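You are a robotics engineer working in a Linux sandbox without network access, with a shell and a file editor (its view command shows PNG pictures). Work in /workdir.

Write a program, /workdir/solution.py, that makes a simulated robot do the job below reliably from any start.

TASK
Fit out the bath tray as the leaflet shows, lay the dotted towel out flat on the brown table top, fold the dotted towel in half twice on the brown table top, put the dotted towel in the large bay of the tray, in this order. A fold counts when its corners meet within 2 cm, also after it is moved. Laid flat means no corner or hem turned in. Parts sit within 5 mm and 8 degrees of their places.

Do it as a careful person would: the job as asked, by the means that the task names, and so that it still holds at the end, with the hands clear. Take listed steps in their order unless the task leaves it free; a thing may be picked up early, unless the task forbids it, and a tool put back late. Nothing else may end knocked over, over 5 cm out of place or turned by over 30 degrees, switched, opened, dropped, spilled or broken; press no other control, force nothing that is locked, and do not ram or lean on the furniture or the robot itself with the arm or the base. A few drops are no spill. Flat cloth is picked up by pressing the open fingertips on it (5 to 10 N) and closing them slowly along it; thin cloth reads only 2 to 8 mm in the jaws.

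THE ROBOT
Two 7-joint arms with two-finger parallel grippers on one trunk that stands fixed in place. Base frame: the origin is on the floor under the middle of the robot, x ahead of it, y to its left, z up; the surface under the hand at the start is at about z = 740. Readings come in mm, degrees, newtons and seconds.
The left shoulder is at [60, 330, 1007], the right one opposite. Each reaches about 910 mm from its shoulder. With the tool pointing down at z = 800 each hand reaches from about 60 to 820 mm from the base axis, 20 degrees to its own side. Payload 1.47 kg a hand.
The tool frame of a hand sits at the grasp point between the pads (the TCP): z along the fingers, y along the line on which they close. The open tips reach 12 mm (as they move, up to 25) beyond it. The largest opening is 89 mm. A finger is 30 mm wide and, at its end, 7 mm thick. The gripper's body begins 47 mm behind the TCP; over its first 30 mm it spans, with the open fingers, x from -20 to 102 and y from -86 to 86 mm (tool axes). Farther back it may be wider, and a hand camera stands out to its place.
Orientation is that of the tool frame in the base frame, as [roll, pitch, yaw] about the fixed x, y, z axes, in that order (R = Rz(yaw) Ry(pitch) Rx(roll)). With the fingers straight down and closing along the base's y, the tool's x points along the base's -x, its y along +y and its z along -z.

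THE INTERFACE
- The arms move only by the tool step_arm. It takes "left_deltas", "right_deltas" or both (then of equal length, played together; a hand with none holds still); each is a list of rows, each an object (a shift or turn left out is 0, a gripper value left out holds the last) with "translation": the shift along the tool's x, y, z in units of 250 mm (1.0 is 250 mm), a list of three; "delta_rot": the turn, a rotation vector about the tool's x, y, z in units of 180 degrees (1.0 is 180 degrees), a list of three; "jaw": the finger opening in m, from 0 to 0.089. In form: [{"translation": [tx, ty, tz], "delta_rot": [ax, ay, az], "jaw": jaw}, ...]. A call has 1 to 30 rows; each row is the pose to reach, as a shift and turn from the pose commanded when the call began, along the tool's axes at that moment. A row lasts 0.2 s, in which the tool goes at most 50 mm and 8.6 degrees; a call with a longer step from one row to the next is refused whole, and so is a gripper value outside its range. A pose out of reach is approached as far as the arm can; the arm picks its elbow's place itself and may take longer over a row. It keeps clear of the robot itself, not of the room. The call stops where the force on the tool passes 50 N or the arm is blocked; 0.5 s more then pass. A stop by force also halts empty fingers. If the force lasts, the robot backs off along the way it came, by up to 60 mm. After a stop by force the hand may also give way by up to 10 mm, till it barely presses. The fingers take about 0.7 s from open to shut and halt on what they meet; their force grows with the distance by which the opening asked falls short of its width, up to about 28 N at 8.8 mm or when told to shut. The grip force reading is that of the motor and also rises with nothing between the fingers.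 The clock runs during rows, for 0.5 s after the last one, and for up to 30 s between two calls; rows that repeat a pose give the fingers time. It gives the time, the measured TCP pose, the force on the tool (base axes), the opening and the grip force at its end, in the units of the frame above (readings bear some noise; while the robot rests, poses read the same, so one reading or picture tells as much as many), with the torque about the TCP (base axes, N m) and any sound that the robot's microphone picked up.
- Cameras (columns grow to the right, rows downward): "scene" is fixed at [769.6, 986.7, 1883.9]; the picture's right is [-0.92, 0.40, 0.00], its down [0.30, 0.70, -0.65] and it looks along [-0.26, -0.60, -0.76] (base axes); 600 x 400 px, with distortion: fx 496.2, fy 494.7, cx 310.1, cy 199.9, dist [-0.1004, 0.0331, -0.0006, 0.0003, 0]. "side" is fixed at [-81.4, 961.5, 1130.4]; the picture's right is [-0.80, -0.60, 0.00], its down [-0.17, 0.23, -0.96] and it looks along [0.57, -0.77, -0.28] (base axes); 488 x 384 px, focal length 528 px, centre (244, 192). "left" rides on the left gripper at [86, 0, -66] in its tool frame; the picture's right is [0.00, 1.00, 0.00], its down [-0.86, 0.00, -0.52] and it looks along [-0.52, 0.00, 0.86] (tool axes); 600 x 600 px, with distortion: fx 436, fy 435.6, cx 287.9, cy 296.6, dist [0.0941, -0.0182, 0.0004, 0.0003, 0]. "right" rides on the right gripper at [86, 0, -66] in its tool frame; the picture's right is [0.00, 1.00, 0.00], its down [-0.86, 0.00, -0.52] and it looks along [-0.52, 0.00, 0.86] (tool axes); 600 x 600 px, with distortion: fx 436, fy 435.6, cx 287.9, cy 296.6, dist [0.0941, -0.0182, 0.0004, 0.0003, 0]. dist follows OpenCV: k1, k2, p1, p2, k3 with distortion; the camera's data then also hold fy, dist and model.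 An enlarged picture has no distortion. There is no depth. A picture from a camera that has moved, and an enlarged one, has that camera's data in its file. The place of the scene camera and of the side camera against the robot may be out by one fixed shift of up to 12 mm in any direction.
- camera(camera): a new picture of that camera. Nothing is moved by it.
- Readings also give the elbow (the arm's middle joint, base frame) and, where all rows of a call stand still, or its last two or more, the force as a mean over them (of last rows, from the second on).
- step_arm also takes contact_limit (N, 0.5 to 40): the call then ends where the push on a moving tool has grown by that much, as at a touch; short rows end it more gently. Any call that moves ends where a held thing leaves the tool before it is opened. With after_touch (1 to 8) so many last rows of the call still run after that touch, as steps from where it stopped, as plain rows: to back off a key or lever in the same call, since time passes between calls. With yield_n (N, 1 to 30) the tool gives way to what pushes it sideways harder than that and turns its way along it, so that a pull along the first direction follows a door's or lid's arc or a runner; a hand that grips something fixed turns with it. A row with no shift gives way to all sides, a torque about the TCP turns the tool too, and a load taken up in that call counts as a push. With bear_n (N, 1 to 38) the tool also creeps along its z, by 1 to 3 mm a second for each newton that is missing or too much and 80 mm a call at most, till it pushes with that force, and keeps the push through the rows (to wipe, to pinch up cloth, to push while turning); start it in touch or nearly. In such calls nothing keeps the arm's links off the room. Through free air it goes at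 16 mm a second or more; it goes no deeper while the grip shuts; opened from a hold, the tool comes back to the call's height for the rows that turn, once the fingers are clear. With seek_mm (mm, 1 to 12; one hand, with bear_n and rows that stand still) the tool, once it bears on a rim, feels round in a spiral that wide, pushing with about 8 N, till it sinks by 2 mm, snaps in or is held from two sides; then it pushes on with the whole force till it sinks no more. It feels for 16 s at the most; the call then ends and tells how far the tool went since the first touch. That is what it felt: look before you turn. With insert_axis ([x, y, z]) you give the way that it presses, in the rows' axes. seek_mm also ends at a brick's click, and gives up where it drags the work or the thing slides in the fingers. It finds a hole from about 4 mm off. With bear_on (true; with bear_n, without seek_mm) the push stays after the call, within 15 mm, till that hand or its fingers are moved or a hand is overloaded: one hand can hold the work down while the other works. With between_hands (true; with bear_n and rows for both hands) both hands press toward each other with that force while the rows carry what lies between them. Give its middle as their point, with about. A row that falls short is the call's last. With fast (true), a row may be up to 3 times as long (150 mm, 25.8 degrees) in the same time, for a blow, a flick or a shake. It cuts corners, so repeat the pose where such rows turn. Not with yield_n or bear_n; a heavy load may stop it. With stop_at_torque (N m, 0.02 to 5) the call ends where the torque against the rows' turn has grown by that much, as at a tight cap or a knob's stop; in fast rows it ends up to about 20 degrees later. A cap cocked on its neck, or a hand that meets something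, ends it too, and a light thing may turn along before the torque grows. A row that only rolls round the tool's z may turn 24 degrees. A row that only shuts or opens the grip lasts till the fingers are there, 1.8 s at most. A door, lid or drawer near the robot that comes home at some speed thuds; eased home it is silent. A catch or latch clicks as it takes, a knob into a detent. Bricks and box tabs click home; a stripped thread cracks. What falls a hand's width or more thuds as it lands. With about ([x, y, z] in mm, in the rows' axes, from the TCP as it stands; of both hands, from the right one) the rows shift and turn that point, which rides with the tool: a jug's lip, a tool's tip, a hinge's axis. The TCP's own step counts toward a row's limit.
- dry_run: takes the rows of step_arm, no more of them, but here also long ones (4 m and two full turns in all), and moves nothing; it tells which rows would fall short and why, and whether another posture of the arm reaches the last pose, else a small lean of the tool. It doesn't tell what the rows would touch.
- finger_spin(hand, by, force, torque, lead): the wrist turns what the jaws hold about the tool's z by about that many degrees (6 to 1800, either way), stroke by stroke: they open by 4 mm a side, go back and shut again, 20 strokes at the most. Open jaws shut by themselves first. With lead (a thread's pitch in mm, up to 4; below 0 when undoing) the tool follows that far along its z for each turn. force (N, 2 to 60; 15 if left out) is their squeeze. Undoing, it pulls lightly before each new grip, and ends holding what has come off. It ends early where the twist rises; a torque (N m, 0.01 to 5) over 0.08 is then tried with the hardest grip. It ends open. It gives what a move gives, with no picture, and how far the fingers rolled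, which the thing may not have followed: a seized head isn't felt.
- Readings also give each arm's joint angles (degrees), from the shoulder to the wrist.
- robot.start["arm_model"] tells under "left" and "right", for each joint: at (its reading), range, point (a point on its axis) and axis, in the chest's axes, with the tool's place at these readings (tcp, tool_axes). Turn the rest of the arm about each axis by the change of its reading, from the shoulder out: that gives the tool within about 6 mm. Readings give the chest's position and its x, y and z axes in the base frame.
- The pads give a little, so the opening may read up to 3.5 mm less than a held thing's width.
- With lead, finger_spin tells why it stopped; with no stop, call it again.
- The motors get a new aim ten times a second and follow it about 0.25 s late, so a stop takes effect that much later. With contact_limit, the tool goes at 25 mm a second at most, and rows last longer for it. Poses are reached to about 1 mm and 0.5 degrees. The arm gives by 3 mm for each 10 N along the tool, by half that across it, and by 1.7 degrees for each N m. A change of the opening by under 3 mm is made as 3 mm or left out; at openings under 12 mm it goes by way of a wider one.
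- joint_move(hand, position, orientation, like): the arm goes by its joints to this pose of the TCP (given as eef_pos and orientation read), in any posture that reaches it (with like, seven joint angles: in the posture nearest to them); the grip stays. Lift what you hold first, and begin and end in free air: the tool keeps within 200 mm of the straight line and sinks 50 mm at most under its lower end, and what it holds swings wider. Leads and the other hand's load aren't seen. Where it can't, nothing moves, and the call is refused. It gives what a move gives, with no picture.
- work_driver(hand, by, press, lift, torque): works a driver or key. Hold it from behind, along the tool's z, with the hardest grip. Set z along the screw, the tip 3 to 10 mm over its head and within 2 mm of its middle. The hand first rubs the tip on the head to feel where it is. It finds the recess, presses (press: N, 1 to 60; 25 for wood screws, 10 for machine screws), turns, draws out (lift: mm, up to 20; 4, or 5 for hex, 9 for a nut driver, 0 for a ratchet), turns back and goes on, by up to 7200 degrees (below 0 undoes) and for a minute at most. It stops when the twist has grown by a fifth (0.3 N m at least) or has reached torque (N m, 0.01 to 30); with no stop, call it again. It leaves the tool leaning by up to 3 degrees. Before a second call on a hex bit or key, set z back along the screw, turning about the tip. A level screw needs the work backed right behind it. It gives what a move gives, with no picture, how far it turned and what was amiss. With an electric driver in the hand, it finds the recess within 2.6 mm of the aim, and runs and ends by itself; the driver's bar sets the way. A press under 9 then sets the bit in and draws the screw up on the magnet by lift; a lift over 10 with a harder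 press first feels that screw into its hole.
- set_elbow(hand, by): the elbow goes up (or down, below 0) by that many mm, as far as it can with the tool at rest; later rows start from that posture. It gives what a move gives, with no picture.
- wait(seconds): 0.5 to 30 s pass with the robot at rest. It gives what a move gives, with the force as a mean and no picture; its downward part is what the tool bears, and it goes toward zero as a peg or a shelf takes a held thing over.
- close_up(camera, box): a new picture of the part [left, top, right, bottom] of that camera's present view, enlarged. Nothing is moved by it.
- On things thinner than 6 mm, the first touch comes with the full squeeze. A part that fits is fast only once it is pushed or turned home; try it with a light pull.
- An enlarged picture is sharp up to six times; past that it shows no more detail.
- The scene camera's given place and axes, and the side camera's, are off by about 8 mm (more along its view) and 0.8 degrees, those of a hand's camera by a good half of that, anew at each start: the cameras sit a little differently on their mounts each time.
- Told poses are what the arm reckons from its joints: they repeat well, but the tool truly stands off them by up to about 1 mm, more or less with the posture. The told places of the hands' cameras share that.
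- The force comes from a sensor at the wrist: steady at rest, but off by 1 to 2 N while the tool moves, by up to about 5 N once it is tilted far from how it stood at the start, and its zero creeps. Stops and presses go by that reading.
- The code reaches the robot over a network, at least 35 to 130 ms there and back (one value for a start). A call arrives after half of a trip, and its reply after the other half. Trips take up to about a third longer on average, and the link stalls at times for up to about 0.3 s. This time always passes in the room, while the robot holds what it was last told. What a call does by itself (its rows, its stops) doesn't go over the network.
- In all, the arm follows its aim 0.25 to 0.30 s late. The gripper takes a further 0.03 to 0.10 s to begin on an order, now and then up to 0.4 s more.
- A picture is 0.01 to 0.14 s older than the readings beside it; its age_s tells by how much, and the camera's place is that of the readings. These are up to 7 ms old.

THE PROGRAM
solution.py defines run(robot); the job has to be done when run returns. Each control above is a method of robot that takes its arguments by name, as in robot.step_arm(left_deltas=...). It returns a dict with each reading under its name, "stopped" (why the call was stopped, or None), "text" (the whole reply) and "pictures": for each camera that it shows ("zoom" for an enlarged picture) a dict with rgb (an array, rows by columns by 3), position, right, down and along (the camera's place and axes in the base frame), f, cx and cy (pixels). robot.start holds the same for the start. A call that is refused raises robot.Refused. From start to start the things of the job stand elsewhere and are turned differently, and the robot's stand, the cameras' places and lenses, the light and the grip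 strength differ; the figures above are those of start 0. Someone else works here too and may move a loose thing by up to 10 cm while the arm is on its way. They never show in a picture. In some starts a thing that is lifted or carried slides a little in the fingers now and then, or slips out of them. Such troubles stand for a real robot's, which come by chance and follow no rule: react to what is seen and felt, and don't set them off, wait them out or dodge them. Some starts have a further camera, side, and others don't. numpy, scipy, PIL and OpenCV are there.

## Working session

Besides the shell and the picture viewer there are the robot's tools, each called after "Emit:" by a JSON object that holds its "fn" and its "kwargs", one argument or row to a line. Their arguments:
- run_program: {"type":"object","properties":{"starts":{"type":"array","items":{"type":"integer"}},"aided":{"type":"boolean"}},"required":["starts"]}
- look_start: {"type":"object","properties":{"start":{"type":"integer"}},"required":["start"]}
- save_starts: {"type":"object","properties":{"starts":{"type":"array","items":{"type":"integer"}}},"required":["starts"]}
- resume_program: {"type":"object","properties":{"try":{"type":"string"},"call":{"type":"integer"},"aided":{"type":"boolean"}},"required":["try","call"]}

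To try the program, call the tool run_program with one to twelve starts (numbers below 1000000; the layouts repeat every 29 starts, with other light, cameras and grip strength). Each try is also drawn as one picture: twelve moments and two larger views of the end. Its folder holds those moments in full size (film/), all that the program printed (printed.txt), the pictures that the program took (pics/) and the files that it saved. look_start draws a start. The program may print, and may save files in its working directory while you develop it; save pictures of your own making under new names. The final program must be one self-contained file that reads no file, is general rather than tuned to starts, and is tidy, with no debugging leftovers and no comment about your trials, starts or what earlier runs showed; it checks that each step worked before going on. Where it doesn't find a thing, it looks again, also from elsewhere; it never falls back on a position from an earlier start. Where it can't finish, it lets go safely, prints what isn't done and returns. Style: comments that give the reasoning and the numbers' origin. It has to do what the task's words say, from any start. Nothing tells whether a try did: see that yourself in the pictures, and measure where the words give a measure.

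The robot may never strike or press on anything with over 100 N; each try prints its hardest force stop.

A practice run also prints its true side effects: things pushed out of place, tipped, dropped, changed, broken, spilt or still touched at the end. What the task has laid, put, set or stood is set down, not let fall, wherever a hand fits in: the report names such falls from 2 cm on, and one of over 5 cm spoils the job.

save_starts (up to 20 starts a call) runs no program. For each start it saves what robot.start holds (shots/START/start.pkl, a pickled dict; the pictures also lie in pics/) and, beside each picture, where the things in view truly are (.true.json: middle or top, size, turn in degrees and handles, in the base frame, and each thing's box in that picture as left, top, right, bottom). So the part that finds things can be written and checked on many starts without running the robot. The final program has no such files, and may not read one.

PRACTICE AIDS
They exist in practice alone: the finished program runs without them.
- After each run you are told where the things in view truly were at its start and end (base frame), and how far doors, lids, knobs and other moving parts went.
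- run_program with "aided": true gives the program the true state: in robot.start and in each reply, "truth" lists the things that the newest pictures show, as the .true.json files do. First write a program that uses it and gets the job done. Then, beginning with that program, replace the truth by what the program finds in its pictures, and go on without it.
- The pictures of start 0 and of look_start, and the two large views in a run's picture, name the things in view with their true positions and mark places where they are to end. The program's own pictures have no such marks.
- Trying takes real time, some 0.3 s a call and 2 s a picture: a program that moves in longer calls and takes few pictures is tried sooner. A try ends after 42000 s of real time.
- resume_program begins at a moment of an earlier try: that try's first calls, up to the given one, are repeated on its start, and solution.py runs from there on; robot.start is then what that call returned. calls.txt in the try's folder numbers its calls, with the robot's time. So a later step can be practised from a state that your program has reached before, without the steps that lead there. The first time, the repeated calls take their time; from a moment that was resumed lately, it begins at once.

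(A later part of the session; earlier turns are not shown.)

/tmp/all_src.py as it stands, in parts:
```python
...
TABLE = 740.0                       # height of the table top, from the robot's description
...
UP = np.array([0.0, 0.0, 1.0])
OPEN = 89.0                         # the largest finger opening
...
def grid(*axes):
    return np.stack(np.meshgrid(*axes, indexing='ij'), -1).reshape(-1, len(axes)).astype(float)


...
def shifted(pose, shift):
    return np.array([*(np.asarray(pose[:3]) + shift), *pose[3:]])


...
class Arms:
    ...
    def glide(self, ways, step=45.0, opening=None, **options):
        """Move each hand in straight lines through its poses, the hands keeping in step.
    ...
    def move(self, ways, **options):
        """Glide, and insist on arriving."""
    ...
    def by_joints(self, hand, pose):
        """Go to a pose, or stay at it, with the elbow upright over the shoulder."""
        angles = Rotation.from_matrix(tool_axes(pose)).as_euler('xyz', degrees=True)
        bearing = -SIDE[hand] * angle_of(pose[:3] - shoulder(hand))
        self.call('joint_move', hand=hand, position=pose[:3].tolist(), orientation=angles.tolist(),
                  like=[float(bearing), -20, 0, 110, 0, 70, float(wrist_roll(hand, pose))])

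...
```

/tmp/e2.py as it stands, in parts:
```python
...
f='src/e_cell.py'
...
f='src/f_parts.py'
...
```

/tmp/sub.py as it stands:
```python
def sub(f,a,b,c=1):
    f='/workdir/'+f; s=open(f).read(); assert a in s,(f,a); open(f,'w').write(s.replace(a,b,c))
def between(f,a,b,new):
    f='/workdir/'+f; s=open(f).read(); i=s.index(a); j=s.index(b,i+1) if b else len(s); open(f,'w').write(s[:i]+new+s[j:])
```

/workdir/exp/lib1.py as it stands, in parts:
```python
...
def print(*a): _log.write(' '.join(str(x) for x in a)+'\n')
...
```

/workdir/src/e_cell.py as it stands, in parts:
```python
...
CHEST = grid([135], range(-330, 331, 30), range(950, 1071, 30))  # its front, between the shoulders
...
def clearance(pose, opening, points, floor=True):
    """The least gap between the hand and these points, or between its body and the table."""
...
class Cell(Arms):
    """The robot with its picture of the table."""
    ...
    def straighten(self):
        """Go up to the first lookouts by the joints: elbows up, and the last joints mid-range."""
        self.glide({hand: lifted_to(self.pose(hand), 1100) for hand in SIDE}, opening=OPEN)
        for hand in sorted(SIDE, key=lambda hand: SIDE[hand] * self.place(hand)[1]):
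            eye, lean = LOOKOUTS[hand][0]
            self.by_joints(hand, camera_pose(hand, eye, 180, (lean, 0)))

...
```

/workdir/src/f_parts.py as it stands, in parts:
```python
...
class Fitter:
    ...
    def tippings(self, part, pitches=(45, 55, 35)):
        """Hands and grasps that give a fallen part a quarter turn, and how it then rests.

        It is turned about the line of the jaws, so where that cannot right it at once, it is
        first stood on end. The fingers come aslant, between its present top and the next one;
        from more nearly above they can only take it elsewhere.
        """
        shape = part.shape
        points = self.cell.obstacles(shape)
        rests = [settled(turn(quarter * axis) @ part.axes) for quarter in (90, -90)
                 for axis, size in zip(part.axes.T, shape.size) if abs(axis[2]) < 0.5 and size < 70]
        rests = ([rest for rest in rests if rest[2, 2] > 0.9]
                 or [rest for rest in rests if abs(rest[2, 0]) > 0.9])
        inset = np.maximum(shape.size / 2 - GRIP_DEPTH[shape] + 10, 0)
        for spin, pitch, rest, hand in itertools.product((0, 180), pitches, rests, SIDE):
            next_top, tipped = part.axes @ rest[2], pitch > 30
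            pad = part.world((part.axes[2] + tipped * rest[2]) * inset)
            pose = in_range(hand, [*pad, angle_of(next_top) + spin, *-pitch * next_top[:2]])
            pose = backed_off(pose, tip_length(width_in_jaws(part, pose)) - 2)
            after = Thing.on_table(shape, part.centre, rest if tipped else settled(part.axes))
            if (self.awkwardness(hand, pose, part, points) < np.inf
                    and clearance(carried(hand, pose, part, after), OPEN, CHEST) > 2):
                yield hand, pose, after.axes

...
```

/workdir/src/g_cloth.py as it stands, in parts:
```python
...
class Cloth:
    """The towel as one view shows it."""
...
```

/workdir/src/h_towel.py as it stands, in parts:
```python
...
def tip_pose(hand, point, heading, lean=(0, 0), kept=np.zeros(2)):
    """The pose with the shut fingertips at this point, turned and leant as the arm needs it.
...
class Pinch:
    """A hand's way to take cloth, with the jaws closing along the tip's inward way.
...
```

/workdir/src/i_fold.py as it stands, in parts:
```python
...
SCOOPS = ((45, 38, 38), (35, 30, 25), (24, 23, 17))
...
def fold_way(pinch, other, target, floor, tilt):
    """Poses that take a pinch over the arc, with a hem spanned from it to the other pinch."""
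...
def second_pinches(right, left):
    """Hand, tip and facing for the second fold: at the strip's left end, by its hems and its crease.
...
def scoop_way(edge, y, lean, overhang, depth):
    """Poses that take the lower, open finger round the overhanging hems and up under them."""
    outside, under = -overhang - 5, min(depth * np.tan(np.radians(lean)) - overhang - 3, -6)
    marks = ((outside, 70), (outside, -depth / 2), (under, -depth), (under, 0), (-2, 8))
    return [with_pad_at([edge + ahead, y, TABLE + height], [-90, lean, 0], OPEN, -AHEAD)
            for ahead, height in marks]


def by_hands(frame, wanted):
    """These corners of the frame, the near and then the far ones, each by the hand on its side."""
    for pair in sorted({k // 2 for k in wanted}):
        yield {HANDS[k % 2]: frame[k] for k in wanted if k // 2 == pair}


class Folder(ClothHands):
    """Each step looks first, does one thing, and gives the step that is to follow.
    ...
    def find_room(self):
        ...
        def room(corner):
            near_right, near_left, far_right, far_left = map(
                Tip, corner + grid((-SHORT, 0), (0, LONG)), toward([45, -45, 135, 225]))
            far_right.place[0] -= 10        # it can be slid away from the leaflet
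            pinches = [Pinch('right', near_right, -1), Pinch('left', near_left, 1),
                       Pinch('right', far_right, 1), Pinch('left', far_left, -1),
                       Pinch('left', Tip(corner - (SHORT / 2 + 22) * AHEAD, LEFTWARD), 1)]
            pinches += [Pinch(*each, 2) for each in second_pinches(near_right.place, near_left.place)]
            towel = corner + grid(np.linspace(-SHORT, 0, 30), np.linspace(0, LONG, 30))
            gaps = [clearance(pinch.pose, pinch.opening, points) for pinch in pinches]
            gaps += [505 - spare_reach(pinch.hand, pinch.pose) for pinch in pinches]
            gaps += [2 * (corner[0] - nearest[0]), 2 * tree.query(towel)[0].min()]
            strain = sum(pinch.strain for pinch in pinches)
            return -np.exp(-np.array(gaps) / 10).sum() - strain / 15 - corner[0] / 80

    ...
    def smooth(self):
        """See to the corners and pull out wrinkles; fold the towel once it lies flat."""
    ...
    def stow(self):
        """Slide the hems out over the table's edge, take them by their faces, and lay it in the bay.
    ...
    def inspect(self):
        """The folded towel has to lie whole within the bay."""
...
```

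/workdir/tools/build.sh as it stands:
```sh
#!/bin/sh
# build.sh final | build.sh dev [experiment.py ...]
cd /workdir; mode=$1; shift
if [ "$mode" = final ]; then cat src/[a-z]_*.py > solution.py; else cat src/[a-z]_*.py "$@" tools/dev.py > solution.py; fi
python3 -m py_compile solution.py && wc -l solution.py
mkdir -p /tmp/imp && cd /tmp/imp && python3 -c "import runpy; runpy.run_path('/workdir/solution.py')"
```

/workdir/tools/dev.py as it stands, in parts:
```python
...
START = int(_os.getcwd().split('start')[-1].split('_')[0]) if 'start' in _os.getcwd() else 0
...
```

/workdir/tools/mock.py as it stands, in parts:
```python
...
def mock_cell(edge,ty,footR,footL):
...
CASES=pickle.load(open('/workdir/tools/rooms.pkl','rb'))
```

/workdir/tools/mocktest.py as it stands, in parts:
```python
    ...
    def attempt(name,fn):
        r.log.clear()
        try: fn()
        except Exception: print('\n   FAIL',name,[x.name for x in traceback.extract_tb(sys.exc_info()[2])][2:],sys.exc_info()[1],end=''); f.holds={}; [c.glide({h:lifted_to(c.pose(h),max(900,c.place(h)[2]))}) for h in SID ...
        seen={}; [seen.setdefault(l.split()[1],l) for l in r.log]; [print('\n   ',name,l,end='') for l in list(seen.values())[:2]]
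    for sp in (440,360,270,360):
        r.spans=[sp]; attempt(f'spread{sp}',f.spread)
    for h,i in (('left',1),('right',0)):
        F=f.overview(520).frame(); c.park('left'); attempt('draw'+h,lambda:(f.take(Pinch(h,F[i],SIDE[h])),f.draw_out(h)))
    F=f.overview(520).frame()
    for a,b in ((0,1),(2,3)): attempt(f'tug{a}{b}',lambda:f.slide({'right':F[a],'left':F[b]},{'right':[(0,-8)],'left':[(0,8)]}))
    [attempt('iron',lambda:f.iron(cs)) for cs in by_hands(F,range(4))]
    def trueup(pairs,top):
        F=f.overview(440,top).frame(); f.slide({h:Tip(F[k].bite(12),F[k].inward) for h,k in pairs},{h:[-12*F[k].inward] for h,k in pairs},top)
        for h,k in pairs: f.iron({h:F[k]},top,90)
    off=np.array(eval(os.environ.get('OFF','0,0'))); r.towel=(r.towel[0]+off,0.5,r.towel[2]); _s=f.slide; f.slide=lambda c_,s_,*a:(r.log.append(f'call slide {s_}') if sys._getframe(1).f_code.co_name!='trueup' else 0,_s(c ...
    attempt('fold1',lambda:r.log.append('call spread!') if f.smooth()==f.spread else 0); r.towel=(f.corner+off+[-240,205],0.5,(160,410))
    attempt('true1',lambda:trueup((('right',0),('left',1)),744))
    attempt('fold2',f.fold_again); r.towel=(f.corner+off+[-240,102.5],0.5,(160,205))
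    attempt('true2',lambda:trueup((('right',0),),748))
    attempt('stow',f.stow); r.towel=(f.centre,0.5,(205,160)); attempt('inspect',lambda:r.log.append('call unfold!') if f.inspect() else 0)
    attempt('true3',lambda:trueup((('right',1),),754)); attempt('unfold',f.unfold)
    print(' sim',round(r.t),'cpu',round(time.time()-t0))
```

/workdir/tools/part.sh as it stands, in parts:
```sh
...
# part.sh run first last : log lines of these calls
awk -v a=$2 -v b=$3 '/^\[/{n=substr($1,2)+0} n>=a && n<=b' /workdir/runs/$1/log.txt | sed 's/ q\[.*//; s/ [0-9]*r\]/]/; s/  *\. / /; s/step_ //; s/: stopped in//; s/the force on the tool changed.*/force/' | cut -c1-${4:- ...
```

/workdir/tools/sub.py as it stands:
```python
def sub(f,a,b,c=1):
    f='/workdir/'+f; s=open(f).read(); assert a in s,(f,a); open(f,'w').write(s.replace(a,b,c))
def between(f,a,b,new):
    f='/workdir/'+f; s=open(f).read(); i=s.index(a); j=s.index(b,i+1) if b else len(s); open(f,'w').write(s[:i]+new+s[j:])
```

View /tmp/v/a.png

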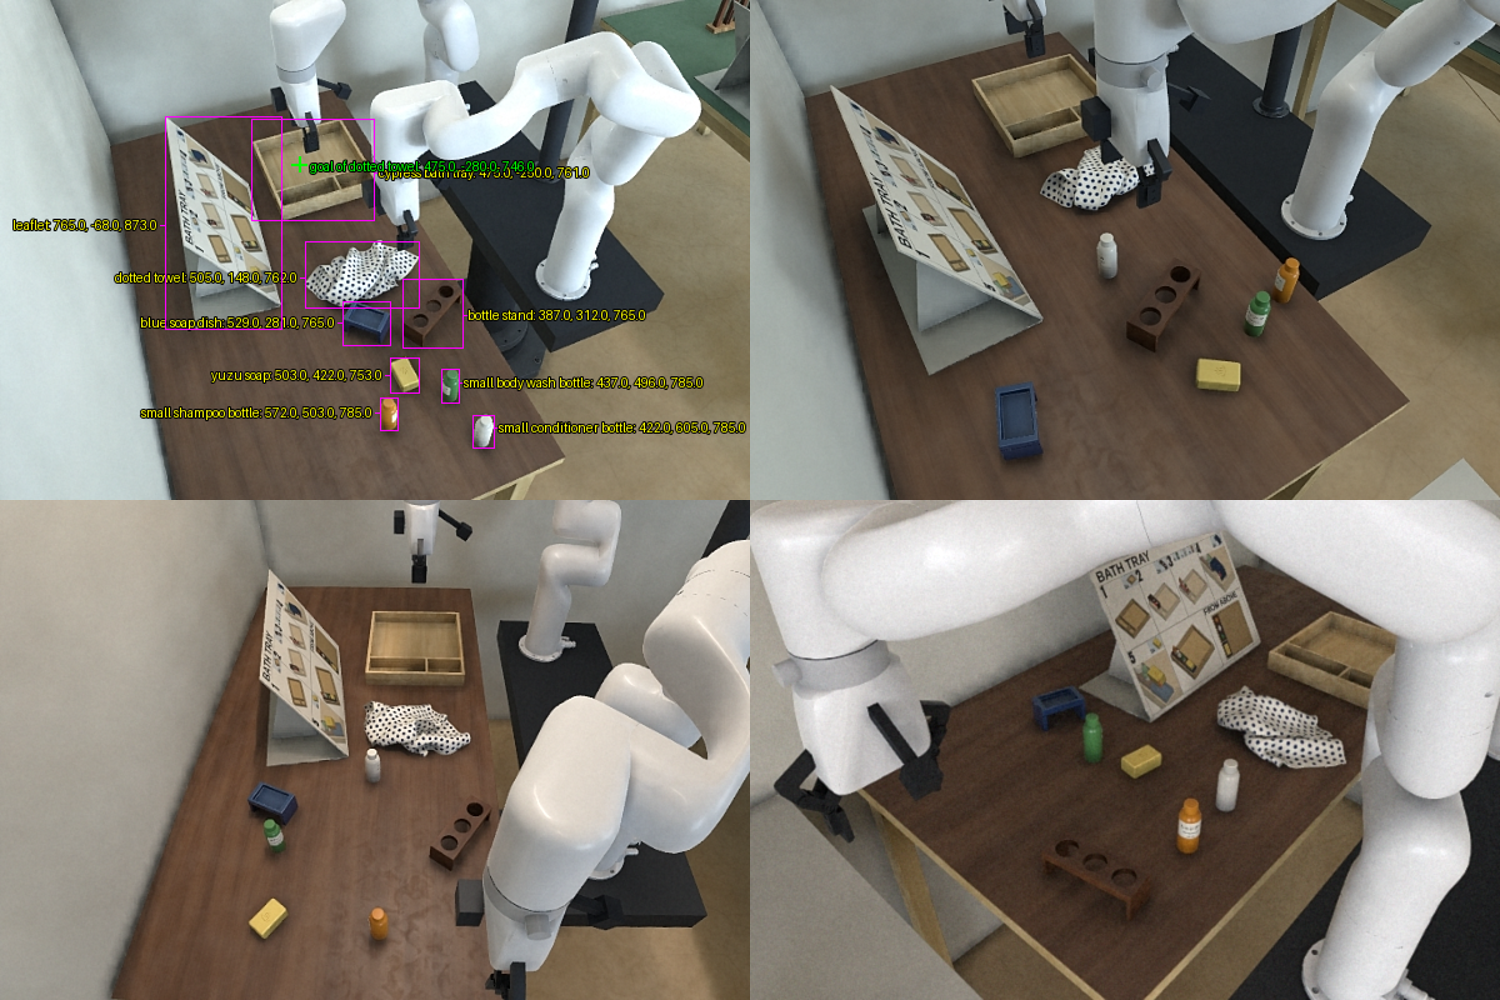

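```bash
cd /workdir && cat > /tmp/t_room.py <<'EOF'
exec(open('/workdir/tools/mock.py').read())
out=[]
for k,case in CASES.items():
    r,c=mock_cell(*case); f=Folder(c); print(k,case[:2],f.corner-[320,0],f.corner-case[:2]-[320,0])
EOF
python3 /tmp/t_room.py; cat runs/030_start21/printed.txt | cut -c1-300 | head -30
```

```text
0 (295.0, -107.0) [306. -52.] [11. 55.]
1 (345.0, -157.0) [356. -92.] [11. 65.]
2 (195.0, -107.0) [224. -42.] [29. 65.]
3 (345.0, -207.0) [ 356. -132.] [11. 75.]
4 (395.0, -257.0) [ 406. -122.] [ 11. 135.]
7 (395.0, -257.0) [ 406. -152.] [ 11. 105.]
9 (395.0, -157.0) [400. -82.] [ 5. 75.]
10 (245.0, -257.0) [ 262. -182.] [17. 75.]
14 (295.0, -207.0) [ 312. -112.] [17. 95.]
16 (245.0, -157.0) [268. -72.] [23. 85.]
17 (395.0, -207.0) [ 406. -122.] [11. 85.]
20 (345.0, -207.0) [ 362. -112.] [17. 95.]
21 (395.0, -307.0) [ 412. -202.] [ 17. 105.]
22 (395.0, -307.0) [ 406. -142.] [ 11. 165.]
23 (395.0, -257.0) [ 412. -162.] [17. 95.]
24 (395.0, -157.0) [ 406. -102.] [11. 55.]
26 (295.0, -207.0) [ 306. -132.] [11. 75.]
EXC
```

```bash
cd /workdir && cat > exp/p1.py <<'EOF'


def run(robot):
    cell = Cell(robot); cell.straighten()
    cell.move({'left': np.array([380, 600, 1020, 200, 0, 0])})
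    def go(tag, pose, **k):
        s = cell.glide({'right': pose}, **k); p = cell.pose('right')
        print('R', tag, pose, 'err', p - pose, 'q', np.round(cell.readings['right_joint angles']).astype(int), 'elbow', np.array(cell.readings['right_elbow']), s or '')
    cases = {0: [(195, 33, 2), (245, -107, 1), (245, 3, 1), (295, 23, 0), (295, -57, 0), (295, -157, 0)],
             1: [(345, -17, 0), (345, -157, 0), (385, -7, 0), (385, -127, 0), (345, -200, 0), (195, 33, 1)]}.get(START % 29 - 7 * (START % 29 == 7) if START % 29 == 7 else int(START % 29 == 4) or 9, [])
    for edge, y, k in cases:
        cell.by_joints('right', np.array([400, -150, 1000, -180, 0, 0]))
        for j, pose in enumerate(scoop_way(edge, y, *SCOOPS[k])): go(f'{edge} {y} {j}', pose, opening=OPEN)
        go('lift', tip_pose('right', np.array([edge + 30, y, TABLE + 60]), -90, (SCOOPS[k][0] / 2, 0)), opening=0)
        go('lift', tip_pose('right', np.array([edge + 80, y, TABLE + 290]), -90))
    if not cases:
        for x, y in ((224, -42), (262, -182), (205, -42)):
            cell.by_joints('right', np.array([330, 200, 1000, -90, 0, 0]))
            pinch, other = [Pinch(*each, 2) for each in second_pinches(np.array([x, y]), np.array([x, y + 410.]))]
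            go('hover', pinch.hover); go('low', shifted(pinch.pose, 8 * UP))
            for pose in fold_way(pinch, other, np.array([x + 20., y]), TABLE + 4, 0.35): go(f'fold {x}', pose)
            go('up', shifted(pose, 150 * UP))
EOF
tools/build.sh dev exp/p1.py
```

```text
2683 solution.py
```

Emit:
{"fn": "run_program", "kwargs": {
  "starts": [7,4,19],
  "aided": true
}}

```text
start 7: the program ran to its end; ended at 87 s after 52 calls; force stops 0; side effects: none; picture: runs/037_start7/film.png
truly, at the start (base frame, mm): bottle stand middle [767.0, 445.0, 765.0], turned 135.0 degrees; small shampoo bottle middle [623.0, 425.0, 785.0], turned -60.0 degrees; small conditioner bottle middle [629.0, 133.0, 785.0], turned 141.0 degrees; small body wash bottle middle [724.0, 132.0, 785.0], turned 148.0 degrees; blue soap dish middle [531.0, 209.0, 765.0], turned 86.0 degrees; yuzu soap middle [486.0, 416.0, 753.0], turned 162.0 degrees; dotted towel middle [579.0, 29.0, 760.0], its own corners [[593.0, 45.0, 741.0], [706.0, -8.0, 757.0], [492.0, 23.0, 751.0], [407.0, 63.0, 743.0]], 24% lying open; brown table top top [740.0, -100.0, 740.0], turned -90.0 degrees; large bay of the tray top [575.0, -430.0, 746.0], turned -90.0 degrees; cypress bath tray middle [575.0, -400.0, 761.0], turned -90.0 degrees; leaflet middle [899.0, -186.0, 873.0], turned -85.0 degrees
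truly, at the end (base frame, mm): bottle stand middle [767.0, 445.0, 765.0], turned 135.0 degrees; small shampoo bottle middle [623.0, 425.0, 785.0], turned -60.0 degrees; small conditioner bottle middle [629.0, 133.0, 785.0], turned 141.0 degrees; small body wash bottle middle [724.0, 132.0, 785.0], turned 148.0 degrees; blue soap dish middle [531.0, 209.0, 765.0], turned 86.0 degrees; yuzu soap middle [486.0, 416.0, 753.0], turned 162.0 degrees; dotted towel middle [579.0, 29.0, 760.0], its own corners [[593.0, 45.0, 741.0], [706.0, -8.0, 757.0], [492.0, 23.0, 751.0], [407.0, 63.0, 743.0]], 24% lying open; brown table top top [740.0, -100.0, 740.0], turned -90.0 degrees; large bay of the tray top [575.0, -430.0, 746.0], turned -90.0 degrees; cypress bath tray middle [575.0, -400.0, 761.0], turned -90.0 degrees

start 4: the program ran to its end; ended at 99 s after 52 calls; force stops 0; side effects: none; picture: runs/037_start4/film.png
truly, at the start (base frame, mm): bottle stand middle [465.0, 158.0, 765.0], turned 16.0 degrees; small shampoo bottle middle [661.0, 404.0, 785.0], turned -16.0 degrees; small conditioner bottle middle [546.0, 96.0, 785.0], turned -80.0 degrees; small body wash bottle middle [483.0, 293.0, 785.0], turned -110.0 degrees; blue soap dish middle [656.0, 152.0, 765.0], turned 83.0 degrees; yuzu soap middle [650.0, 247.0, 753.0], turned 53.0 degrees; dotted towel middle [608.0, -66.0, 762.0], its own corners [[630.0, -52.0, 741.0], [735.0, -116.0, 747.0], [554.0, -17.0, 769.0], [448.0, -56.0, 741.0]], 20% lying open; brown table top top [740.0, -100.0, 740.0], turned -90.0 degrees; large bay of the tray top [575.0, -430.0, 746.0], turned -90.0 degrees; cypress bath tray middle [575.0, -400.0, 761.0], turned -90.0 degrees
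truly, at the end (base frame, mm): bottle stand middle [465.0, 158.0, 765.0], turned 16.0 degrees; small shampoo bottle middle [661.0, 404.0, 785.0], turned -16.0 degrees; small conditioner bottle middle [546.0, 96.0, 785.0], turned -80.0 degrees; small body wash bottle middle [483.0, 293.0, 785.0], turned -110.0 degrees; blue soap dish middle [656.0, 152.0, 765.0], turned 83.0 degrees; yuzu soap middle [650.0, 247.0, 753.0], turned 53.0 degrees; dotted towel middle [608.0, -66.0, 762.0], its own corners [[630.0, -52.0, 741.0], [735.0, -116.0, 747.0], [554.0, -17.0, 769.0], [448.0, -56.0, 741.0]], 20% lying open; brown table top top [740.0, -100.0, 740.0], turned -90.0 degrees; large bay of the tray top [575.0, -430.0, 746.0], turned -90.0 degrees

start 19: the program ran to its end; ended at 61 s after 37 calls; force stops 0; side effects: none; picture: runs/037_start19/film.png
truly, at the start (base frame, mm): bottle stand middle [560.0, 264.0, 765.0], turned 62.0 degrees; small shampoo bottle middle [463.0, 110.0, 785.0], turned -75.0 degrees; small conditioner bottle middle [756.0, 428.0, 785.0], turned -168.0 degrees; small body wash bottle middle [446.0, 312.0, 785.0], turned 171.0 degrees; blue soap dish middle [697.0, 240.0, 765.0], turned -165.0 degrees; yuzu soap middle [610.0, 385.0, 753.0], turned -116.0 degrees; dotted towel middle [615.0, 30.0, 760.0], its own corners [[628.0, 36.0, 741.0], [725.0, -12.0, 747.0], [557.0, 1.0, 755.0], [442.0, 10.0, 742.0]], 24% lying open; brown table top top [740.0, -100.0, 740.0], turned -90.0 degrees; large bay of the tray top [575.0, -430.0, 746.0], turned -90.0 degrees; folded blue t-shirt middle [572.0, 975.0, 771.0], turned -89.0 degrees; cypress bath tray middle [575.0, -400.0, 761.0], turned -90.0 degrees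; folded blue t-shirt middle [575.0, 980.0, 750.0], turned -91.0 degrees
truly, at the end (base frame, mm): bottle stand middle [560.0, 264.0, 765.0], turned 62.0 degrees; small shampoo bottle middle [463.0, 110.0, 785.0], turned -75.0 degrees; small conditioner bottle middle [756.0, 428.0, 785.0], turned -168.0 degrees; small body wash bottle middle [446.0, 312.0, 785.0], turned 171.0 degrees; blue soap dish middle [697.0, 240.0, 765.0], turned -165.0 degrees; yuzu soap middle [610.0, 385.0, 753.0], turned -116.0 degrees; dotted towel middle [615.0, 30.0, 760.0], its own corners [[628.0, 36.0, 741.0], [725.0, -12.0, 747.0], [557.0, 1.0, 755.0], [442.0, 10.0, 742.0]], 24% lying open; brown table top top [740.0, -100.0, 740.0], turned -90.0 degrees; large bay of the tray top [575.0, -430.0, 746.0], turned -90.0 degrees
```

```bash
cd /workdir && for s in 7 4 19; do grep -h " R " runs/037_start$s/log.txt | sed 's/.*r\] R //; s/\.[0-9]//g' | awk '{ if (NR<0) print; else print }' | cut -c1-150 | grep -v -E " [123] \[" ; done
```

```text
195 33 0 [202,33,839,-90,24,0] err [0,0,-0,0,0,-0] q [41,-5,36,148,-36,37,17] elbow [52,-295,1302] 
195 33 4 [228,33,777,-90,24,0] err [0,-0,-0,0,-0,0] q [38,10,33,145,-59,32,32] elbow [115,-251,1288] 
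lift [220,33,825,-90,12,0] err [-0,0,-0,-0,0,0] q [33,-2,37,147,-20,32,-2] elbow [69,-285,1301] 
lift [275,33,1054,-90,0,0] err [1,-0,-0,0,-0,0] q [33,-12,24,114,5,77,-36] elbow [36,-320,1304] 
245 -107 0 [239,-107,845,-90,35,0] err [0,-0,-1,0,0,0] q [40,-38,34,176,-30,27,5] elbow [-70,-399,1266] 
245 -107 4 [272,-107,783,-90,35,0] err [0,0,-0,-0,0,0] q [30,-10,25,167,-87,24,49] elbow [45,-313,1303] 
lift [267,-107,825,-90,17,0] err [-0,-0,-0,-0,-0,-0] q [49,-23,3,169,-30,26,-12] elbow [16,-377,1298] 
lift [325,-107,1054,-90,0,0] err [-0,-0,-0,0,0,0] q [56,-27,-13,128,-6,79,-44] elbow [21,-409,1291] 
245 3 0 [239,3,845,-90,35,0] err [-0,-0,0,0,-0,0] q [32,-10,43,153,-50,36,26] elbow [28,-308,1302] 
245 3 4 [272,3,783,-90,35,0] err [0,0,0,0,-0,-0] q [25,9,43,148,-78,39,46] elbow [119,-263,1290] 
lift [267,3,825,-90,17,0] err [0,-0,-0,0,0,-0] q [21,-5,42,150,-28,28,-3] elbow [62,-292,1301] 
lift [325,3,1054,-90,0,0] err [0,0,-0,0,-0,0] q [25,-12,24,114,5,77,-43] elbow [41,-315,1303] 
295 23 0 [275,23,850,-90,45,0] err [0,-0,-0,0,0,-0] q [25,-1,50,146,-70,46,42] elbow [69,-280,1300] 
295 23 4 [316,23,788,-90,45,0] err [-0,0,0,0,0,-0] q [25,17,44,142,-90,52,54] elbow [156,-243,1276] 
lift [315,23,825,-90,22,0] err [0,-0,0,-0,-0,0] q [10,5,48,142,-48,31,10] elbow [112,-280,1296] 
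lift [375,23,1054,-90,0,0] err [-0,1,-0,0,-0,0] q [8,-1,40,104,1,77,-43] elbow [87,-292,1300] 
295 -57 0 [275,-57,850,-90,45,0] err [-0,-0,0,0,-0,0] q [18,-26,53,164,-56,26,30] elbow [-47,-319,1284] 
295 -57 4 [316,-57,788,-90,45,0] err [-0,0,-0,-0,-0,-0] q [-36,-20,97,155,-87,20,58] elbow [4,-225,1280] 
lift [315,-57,825,-90,22,0] err [-0,0,0,0,0,-0] q [9,-12,43,158,-31,19,-10] elbow [32,-297,1302] 
lift [375,-57,1054,-90,0,0] err [0,-1,0,-0,0,0] q [23,-13,15,116,4,77,-52] elbow [39,-323,1304] 
295 -157 0 [275,-157,850,-90,45,0] err [-0,-0,0,-0,-0,0] q [64,-42,-6,181,-77,43,30] elbow [-3,-474,1260] 
295 -157 4 [316,-157,788,-90,45,0] err [-0,0,-0,0,-0,-0] q [54,-11,-8,170,-112,35,62] elbow [64,-337,1304] 
lift [315,-157,825,-90,22,0] err [-0,0,0,0,0,0] q [54,-25,-22,170,-60,24,-3] elbow [29,-407,1293] 
lift [375,-157,1054,-90,0,0] err [0,-0,0,-0,0,0] q [72,-30,-34,125,-16,80,-45] elbow [56,-441,1282] 
345 -17 0 [325,-17,850,-90,45,0] err [0,0,-0,-0,0,0] q [18,-6,45,151,-76,36,40] elbow [53,-293,1302] 
345 -17 4 [366,-17,788,-90,45,0] err [0,-0,0,-0,0,-0] q [16,14,42,145,-98,45,53] elbow [156,-266,1280] 
lift [365,-17,825,-90,22,0] err [0,0,0,0,-0,-0] q [4,4,44,144,-48,26,0] elbow [113,-289,1297] 
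lift [425,-17,1054,-90,0,0] err [-0,-1,0,-0,0,0] q [4,0,36,103,0,77,-50] elbow [98,-296,1300] 
345 -157 0 [325,-157,850,-90,45,0] err [-0,0,0,0,-0,0] q [22,-32,19,174,-88,18,34] elbow [-50,-356,1282] 
345 -157 4 [366,-157,788,-90,45,0] err [0,-1,-1,0,0,-0] q [17,-4,21,163,-122,30,66] elbow [83,-303,1303] 
lift [365,-157,825,-90,22,0] err [0,0,-0,0,-0,0] q [22,-14,6,165,-44,13,-20] elbow [36,-333,1304] 
lift [425,-157,1054,-90,0,0] err [-0,0,0,-0,0,-0] q [41,-15,-14,118,-4,77,-61] elbow [47,-358,1303] 
385 -7 0 [365,-7,850,-90,45,0] err [-1,0,0,0,0,0] q [25,1,33,146,-82,38,39] elbow [90,-283,1299] 
385 -7 4 [406,-7,788,-90,45,0] err [0,-0,0,0,-0,0] q [24,17,29,139,-100,41,50] elbow [167,-254,1274] 
lift [405,-7,825,-90,22,0] err [0,0,0,-0,-0,-0] q [12,10,33,137,-50,28,-1] elbow [142,-281,1288] 
lift [465,-7,1054,-90,0,0] err [-0,-0,0,0,-0,0] q [5,9,36,94,-5,79,-48] elbow [144,-291,1290] 
385 -127 0 [365,-127,850,-90,45,0] err [1,-0,0,0,0,0] q [-12,-26,51,162,-94,9,44] elbow [-28,-268,1285] 
385 -127 4 [406,-127,788,-90,45,0] err [-0,0,0,0,-0,0] q [-20,6,57,154,-120,33,58] elbow [132,-309,1295] 
lift [405,-127,825,-90,22,0] err [0,-0,-0,-0,-0,-0] q [-13,-7,43,156,-35,12,-25] elbow [69,-294,1301] 
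lift [465,-127,1054,-90,0,0] err [-0,0,0,0,0,0] q [4,-6,21,108,2,77,-66] elbow [78,-310,1303] 
345 -200 0 [325,-200,850,-90,45,0] err [0,0,-0,0,-0,0] q [6,-41,23,178,-98,5,35] elbow [-96,-325,1260] 
345 -200 4 [366,-200,788,-90,45,0] err [0,-0,-0,0,0,0] q [14,-8,16,166,-134,27,71] elbow [66,-314,1304] 
lift [365,-200,825,-90,22,0] err [-0,0,-0,-0,0,-0] q [20,-19,0,170,-46,10,-26] elbow [18,-345,1301] 
lift [425,-200,1054,-90,0,0] err [0,0,0,0,-0,0] q [42,-19,-19,120,-6,78,-65] elbow [37,-374,1300] 
195 33 0 [189,33,845,-90,35,0] err [1,0,-1,0,0,-0] q [35,-4,50,147,-49,44,34] elbow [44,-291,1302] 
195 33 4 [222,33,783,-90,35,0] err [-0,0,-0,0,-0,-0] q [33,12,46,144,-72,46,48] elbow [123,-245,1285] 
lift [217,33,825,-90,17,0] err [-0,-0,0,-0,0,0] q [24,-3,48,148,-28,32,6] elbow [62,-286,1301] 
lift [275,33,1054,-90,0,0] err [0,1,-0,0,-0,0] q [28,-13,28,114,6,77,-36] elbow [32,-316,1303] 
hover [243,350,904,0,0,1] err [1,0,-0,-0,0,-0] q [68,58,18,40,-15,82,-100] elbow [147,-67,1117] 
low [244,351,772,0,0,0] err [0,0,3,-0,0,0] q [67,64,17,52,-17,66,-98] elbow [157,-61,1092] 
fold 224 [244,275,836,0,-0,-0] err [-0,-0,-2,0,-0,-0] q [60,41,18,82,-14,59,-100] elbow [161,-122,1194] 
fold 224 [244,221,891,0,-0,-0] err [0,13,-13,0,-0,-0] q [56,30,20,93,-11,59,-101] elbow [151,-163,1235] 
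fold 224 [244,163,920,0,-0,-0] err [0,70,-41,0,-0,-0] q [56,30,20,93,-11,59,-101] elbow [152,-164,1237] 
fold 224 [244,92,904,0,-0,-0] err [-0,-0,-0,-0,0,0] q [45,2,22,125,-1,52,-113] elbow [89,-273,1298] 
fold 224 [244,34,855,0,-0,-0] err [-0,-0,-0,-0,-0,-0] q [43,-2,20,139,1,43,-118] elbow [76,-290,1301] 
fold 224 [244,8,807,0,-0,-0] err [0,0,0,-0,-0,-0] q [42,1,20,146,-1,33,-118] elbow [90,-280,1298] 
fold 224 [244,2,775,0,-0,-0] err [0,0,0,0,0,-0] q [42,6,19,148,-5,27,-115] elbow [108,-265,1293] 
up [244,2,925,0,-0,-0] err [-0,-1,-0,-0,0,0] q [42,-16,19,140,6,55,-124] elbow [26,-337,1302] 
hover [282,211,904,0,0,0] err [0,0,0,0,0,0] q [54,26,16,94,-8,61,-107] elbow [148,-181,1249] 
low [282,211,772,0,0,0] err [-0,-0,-0,-0,0,0] q [55,37,15,100,-13,44,-104] elbow [174,-144,1210] 
fold 262 [282,135,836,0,-0,-0] err [-0,-0,-0,-0,0,0] q [49,19,16,116,-7,46,-110] elbow [142,-212,1267] 
fold 262 [282,81,891,0,-0,-0] err [1,0,1,-0,0,0] q [45,5,17,124,-2,51,-117] elbow [103,-266,1293] 
fold 262 [282,23,920,0,-0,-0] err [0,0,-0,0,0,-0] q [42,-7,15,132,2,54,-124] elbow [62,-310,1304] 
fold 262 [282,-47,904,0,-0,-0] err [-0,0,0,0,0,0] q [41,-17,11,145,4,52,-132] elbow [25,-346,1302] 
fold 262 [282,-105,855,0,-0,-0] err [0,-0,0,0,0,-0] q [39,-20,7,157,3,43,-138] elbow [16,-357,1300] 
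fold 262 [282,-131,807,0,-0,-0] err [-0,-0,-0,0,-0,-0] q [37,-15,5,163,2,32,-140] elbow [37,-342,1303] 
fold 262 [282,-138,775,0,-0,-0] err [-0,0,0,-0,0,0] q [37,-9,5,165,2,24,-140] elbow [63,-322,1305] 
up [282,-138,925,0,-0,-0] err [0,0,0,0,-0,-0] q [38,-33,3,154,2,59,-141] elbow [-32,-397,1282] 
hover [225,351,904,0,0,0] err [6,-9,6,-6,0,0] q [68,54,17,47,-14,80,-93] elbow [144,-77,1140] 
low [225,351,772,0,0,0] err [5,-7,103,-4,-0,0] q [68,55,17,51,-14,75,-94] elbow [148,-76,1135] 
fold 205 [225,275,836,0,-0,-0] err [5,67,40,-4,-0,0] q [68,55,17,51,-14,75,-94] elbow [147,-76,1136] 
fold 205 [225,221,891,0,-0,-0] err [4,102,-12,-3,-0,0] q [65,48,18,63,-14,71,-94] elbow [151,-95,1165] 
fold 205 [225,163,920,0,-0,-0] err [4,161,-41,-3,-0,0] q [65,48,18,62,-14,71,-94] elbow [151,-95,1165] 
fold 205 [225,92,904,0,-0,-0] err [4,231,-25,-3,-0,0] q [65,48,18,62,-14,71,-94] elbow [151,-95,1165] 
fold 205 [225,34,855,0,-0,-0] err [4,289,23,-3,-0,0] q [65,48,18,62,-14,71,-94] elbow [151,-95,1165] 
fold 205 [225,8,807,0,-0,-0] err [4,315,71,-3,-0,0] q [65,48,18,62,-14,71,-94] elbow [151,-95,1165] 
fold 205 [225,2,775,0,-0,-0] err [4,322,103,-3,-0,0] q [65,48,18,62,-14,71,-94] elbow [151,-95,1165] 
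up [225,2,925,0,-0,-0] err [4,322,-46,-3,-0,0] q [65,48,18,62,-14,71,-94] elbow [151,-95,1165] 
```

```bash
cd /workdir
python3 - <<'EOF'
exec(open('tools/sub.py').read())
between('src/e_cell.py','CHEST = ','PLATE =','''SHOULDERS = grid([135], [*range(-330, -200, 30), *range(210, 331, 30)], range(950, 1071, 30))
''')
sub('src/e_cell.py','CHEST','SHOULDERS',9)
sub('src/f_parts.py','OPEN, CHEST) > 2','OPEN, SHOULDERS) > 2')
sub('src/i_fold.py','''            gaps = [clearance(pinch.pose, pinch.opening, points) for pinch in pinches]
''','''            gaps = [clearance(pinch.pose, pinch.opening, points) for pinch in pinches]
            gaps += [clearance(pinch.hover, pinch.opening, SHOULDERS) for pinch in pinches]
''')
s=open('tools/mocktest.py').read()
i=s.index("    def trueup")
s=s[:i]+'''    off=np.array(eval(os.environ.get('OFF','0,0'))); r.towel=(r.towel[0]+off,0.5,r.towel[2])
    def slide(c_,s_,*a):
        _s(c_,s_,*a)
        if sys._getframe(1).f_code.co_name in ('stow','inspect'): r.towel=(r.towel[0]+s_['right'][-1],*r.towel[1:])
        else: r.log.append(f'call slide {s_}')
    _s=f.slide; f.slide=slide; Cloth.stray=lambda s,c: np.array([-3.,2.])
    attempt('fold1',lambda:r.log.append('call spread!') if f.smooth()==f.spread else 0); r.towel=(f.corner+off+[-240,205],0.5,(160,410))
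    attempt('fold2',f.fold_again); r.towel=(f.corner+off+[-240,102.5],0.5,(160,205))
    attempt('slide',f.stow); attempt('stow',lambda:r.log.append('call notstowed!') if f.stow()!=f.inspect else 0)
    r.towel=(f.centre+[0,-40],0.5,(205,160)); attempt('inspect1',f.inspect); attempt('inspect',lambda:r.log.append('call unfold!') if f.inspect() else 0)
    attempt('unfold',f.unfold)
    print(' sim',round(r.t),'cpu',round(time.time()-t0))
'''
s=s.replace("    for sp in (440,360,270,360):","    FULL=os.environ.get('FULL'); globals()['SQUARE']=int(os.environ.get('SQ',1))\n    for sp in (440,360,270,360) if FULL else ():")
s=s.replace("(('left',1),('right',0)):\n","(('left',1),('right',0)) if FULL else ():\n").replace("for a,b in ((0,1),(2,3)):","for a,b in ((0,1),(2,3)) if FULL else ():").replace("for cs in by_hands(F,range(4))]","for cs in by_hands(F,range(4)) if FULL]")
open('tools/mocktest.py','w').write(s)
EOF
(python3 tools/mocktest.py 0 1 2 3 4 7 9 10 > /tmp/m1.txt 2>&1 & python3 tools/mocktest.py 14 16 17 20 21 22 23 24 26 > /tmp/m2.txt 2>&1; wait); cut -c1-220 /tmp/m1.txt /tmp/m2.txt
```

```text
## 0 (295.0, -107.0) [626. -52.] [11. 55.] cpu 4.5 
    fold2 call 47 arms 117 [451. -30. 786. 182.   0.  -0.] [326. -10. 776.   1.   0.  15.]
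    fold2 call 48 arms 103 [452. -53. 808. 182.   0.  -0.] [326. -10. 776.   1.   0.  15.]
    stow call 75 right [274.  26. 772. -90.  45.  -0.] gap 1 sim 216 cpu 13
## 1 (345.0, -157.0) [676. -92.] [11. 65.] cpu 3.6 
    fold2 call 47 arms 116 [501. -70. 786. 182.   0.   0.] [376. -50. 776.   1.  -0.  15.]
    fold2 call 48 arms 102 [502. -93. 808. 182.   0.  -0.] [376. -50. 776.   1.  -0.  15.]
    stow call 75 right [324. -14. 772. -90.  45.   0.] gap 1 sim 215 cpu 12
## 2 (195.0, -107.0) [562. -42.] [47. 65.] cpu 3.8 
    fold2 call 47 arms 116 [387. -30. 786. 182.   0.   0.] [262.  -0. 776.   1.  -0.  15.]
    fold2 call 48 arms 108 [388. -43. 808. 182.   0.   0.] [262.  -0. 776.   1.  -0.  15.] sim 220 cpu 12
## 3 (345.0, -207.0) [ 676. -112.] [11. 95.] cpu 2.7 
    fold1 call slide {'right': [array([-16.,  -0.]), array([-13.,  -0.])]}
    fold2 call 52 arms 118 [501. -91. 786. 182.   0.   0.] [376. -70. 776.   1.  -0.  15.]
    fold2 call 53 arms 104 [ 502. -113.  808.  182.    0.    0.] [376. -70. 776.   1.  -0.  15.]
    stow call 80 right [325. -34. 772. -90.  45.   0.] gap 1 sim 224 cpu 11
## 4 (395.0, -257.0) [ 726. -132.] [ 11. 125.] cpu 2.7 
    fold2 call 47 arms 116 [ 551. -110.  786.  182.    0.    0.] [426. -90. 776.   1.   0.  15.]
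    fold2 call 48 arms 102 [ 552. -133.  808.  182.    0.    0.] [426. -90. 776.   1.   0.  15.]
    stow call 75 right [374. -54. 772. -90.  45.   0.] gap 1 sim 219 cpu 11
## 7 (395.0, -257.0) [ 726. -162.] [11. 95.] cpu 2.7 
    fold2 call 47 arms 118 [ 551. -141.  786.  182.    0.    0.] [ 426. -120.  776.    1.   -0.   15.]
    fold2 call 48 arms 104 [ 552. -163.  808.  182.    0.    0.] [ 426. -120.  776.    1.   -0.   15.]
    stow call 75 right [375. -84. 772. -90.  45.   0.] gap 1 sim 219 cpu 11
## 9 (395.0, -157.0) [ 720. -102.] [ 5. 55.] cpu 4.4 
    fold1 call slide {'right': [array([-26.,  -0.]), array([-23.,  -0.])]}
    fold2 call 52 arms 117 [545. -76. 786. 182.   0.   0.] [420. -60. 776.   1.  -0.  15.]
    fold2 call 53 arms 99 [ 546. -103.  808.  182.    0.    0.] [420. -60. 776.   1.  -0.  15.]
    stow call 80 right [375. -24. 772. -90.  45.   0.] gap 1 sim 221 cpu 13
## 10 (245.0, -257.0) [ 582. -192.] [17. 65.] cpu 1.9 
    fold1 call slide {'right': [array([-16.,  -0.]), array([-13.,  -0.])]}
    fold2 call 52 arms 117 [ 407. -175.  786.  182.    0.    0.] [ 282. -149.  776.    1.   -0.   12.]
    fold2 call 53 arms 109 [ 408. -193.  808.  182.    0.    0.] [ 282. -149.  776.    1.   -0.   12.]
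    stow call 80 right [ 249. -114.  757.  -90.   35.    0.] gap 0 sim 227 cpu 10
## 14 (295.0, -207.0) [ 632. -112.] [17. 95.] cpu 2.8 
    fold2 call 47 arms 118 [457. -95. 786. 182.   0.  -0.] [332. -70. 776.   1.   0.  15.]
    fold2 call 48 arms 108 [ 458. -113.  808.  182.   -0.   -0.] [332. -70. 776.   1.   0.  15.]
    stow call 75 right [274. -34. 772. -90.  45.  -0.] gap 1 sim 218 cpu 11
## 16 (245.0, -157.0) [618. -72.] [53. 85.] cpu 3.0 
   FAIL fold1 ['smooth', 'fold', 'take'] the hands cannot take the towel where it lies
    fold2 call 27 arms 116 [443. -55. 786. 182.   0.   0.] [318. -30. 776.   1.  -0.  15.]
    fold2 call 28 arms 106 [444. -73. 808. 182.   0.   0.] [318. -30. 776.   1.  -0.  15.]
    stow call 55 right [249.   6. 757. -90.  35.  -0.] gap 0 sim 173 cpu 10
## 17 (395.0, -207.0) [ 726. -122.] [11. 85.] cpu 3.6 
    fold2 call 47 arms 115 [ 551. -100.  786.  182.    0.    0.] [426. -80. 776.   1.   0.  15.]
    fold2 call 48 arms 101 [ 552. -123.  808.  182.    0.    0.] [426. -80. 776.   1.   0.  15.]
    stow call 75 right [374. -44. 772. -90.  45.   0.] gap 1 sim 215 cpu 12
## 20 (345.0, -207.0) [ 682. -112.] [17. 95.] cpu 2.8 
    fold2 call 47 arms 117 [507. -91. 786. 182.   0.   0.] [382. -70. 776.   1.  -0.  15.]
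    fold2 call 48 arms 103 [ 508. -113.  808.  182.    0.   -0.] [382. -70. 776.   1.  -0.  15.]
    stow call 75 right [324. -34. 772. -90.  45.   0.] gap 1 sim 217 cpu 11
## 21 (395.0, -307.0) [ 732. -202.] [ 17. 105.] cpu 2.7 
    fold2 call 47 arms 117 [ 557. -185.  786.  182.    1.   -1.] [ 432. -160.  776.    1.   -0.   15.]
    fold2 call 48 arms 106 [ 555. -200.  809.  182.    2.   -2.] [ 432. -160.  776.    1.   -0.   15.]
    stow call 75 right [ 374. -124.  772.  -90.   45.    0.] gap 1 sim 221 cpu 11
## 22 (395.0, -307.0) [ 726. -152.] [ 11. 155.] cpu 2.8 
    fold1 call slide {'right': [array([-16.,  -0.]), array([-13.,  -0.])]}
    fold2 call 52 arms 117 [ 551. -130.  786.  182.    0.    0.] [ 426. -110.  776.    1.   -0.   15.]
    fold2 call 53 arms 103 [ 552. -153.  808.  182.    0.   -0.] [ 426. -110.  776.    1.   -0.   15.]
    stow call 80 right [374. -74. 772. -90.  45.   0.] gap 1 sim 232 cpu 11
## 23 (395.0, -257.0) [ 732. -162.] [17. 95.] cpu 2.8 
    fold2 call 47 arms 118 [ 557. -141.  786.  182.   -0.    0.] [ 432. -120.  776.    1.   -0.   15.]
    fold2 call 48 arms 104 [ 558. -163.  808.  182.   -0.    0.] [ 432. -120.  776.    1.   -0.   15.]
    stow call 75 right [374. -84. 772. -90.  45.   0.] gap 1 sim 219 cpu 11
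## 24 (395.0, -157.0) [ 726. -102.] [11. 55.] cpu 4.4 
    fold2 call 47 arms 117 [551. -76. 786. 182.  -0.   0.] [426. -60. 776.   1.   0.  15.]
    fold2 call 48 arms 99 [ 552. -103.  808.  182.   -0.    0.] [426. -60. 776.   1.   0.  15.]
    stow call 75 right [374. -24. 772. -90.  45.   0.] gap 1 sim 215 cpu 12
## 26 (295.0, -207.0) [ 626. -122.] [11. 85.] cpu 2.3 
    fold2 call 47 arms 116 [ 451. -110.  786.  182.    0.    0.] [326. -80. 776.   1.  -0.  15.]
    fold2 call 48 arms 109 [ 452. -123.  808.  182.    0.    0.] [326. -80. 776.   1.  -0.  15.]
    stow call 75 right [274. -44. 772. -90.  45.   0.] gap 1 sim 218 cpu 10
```

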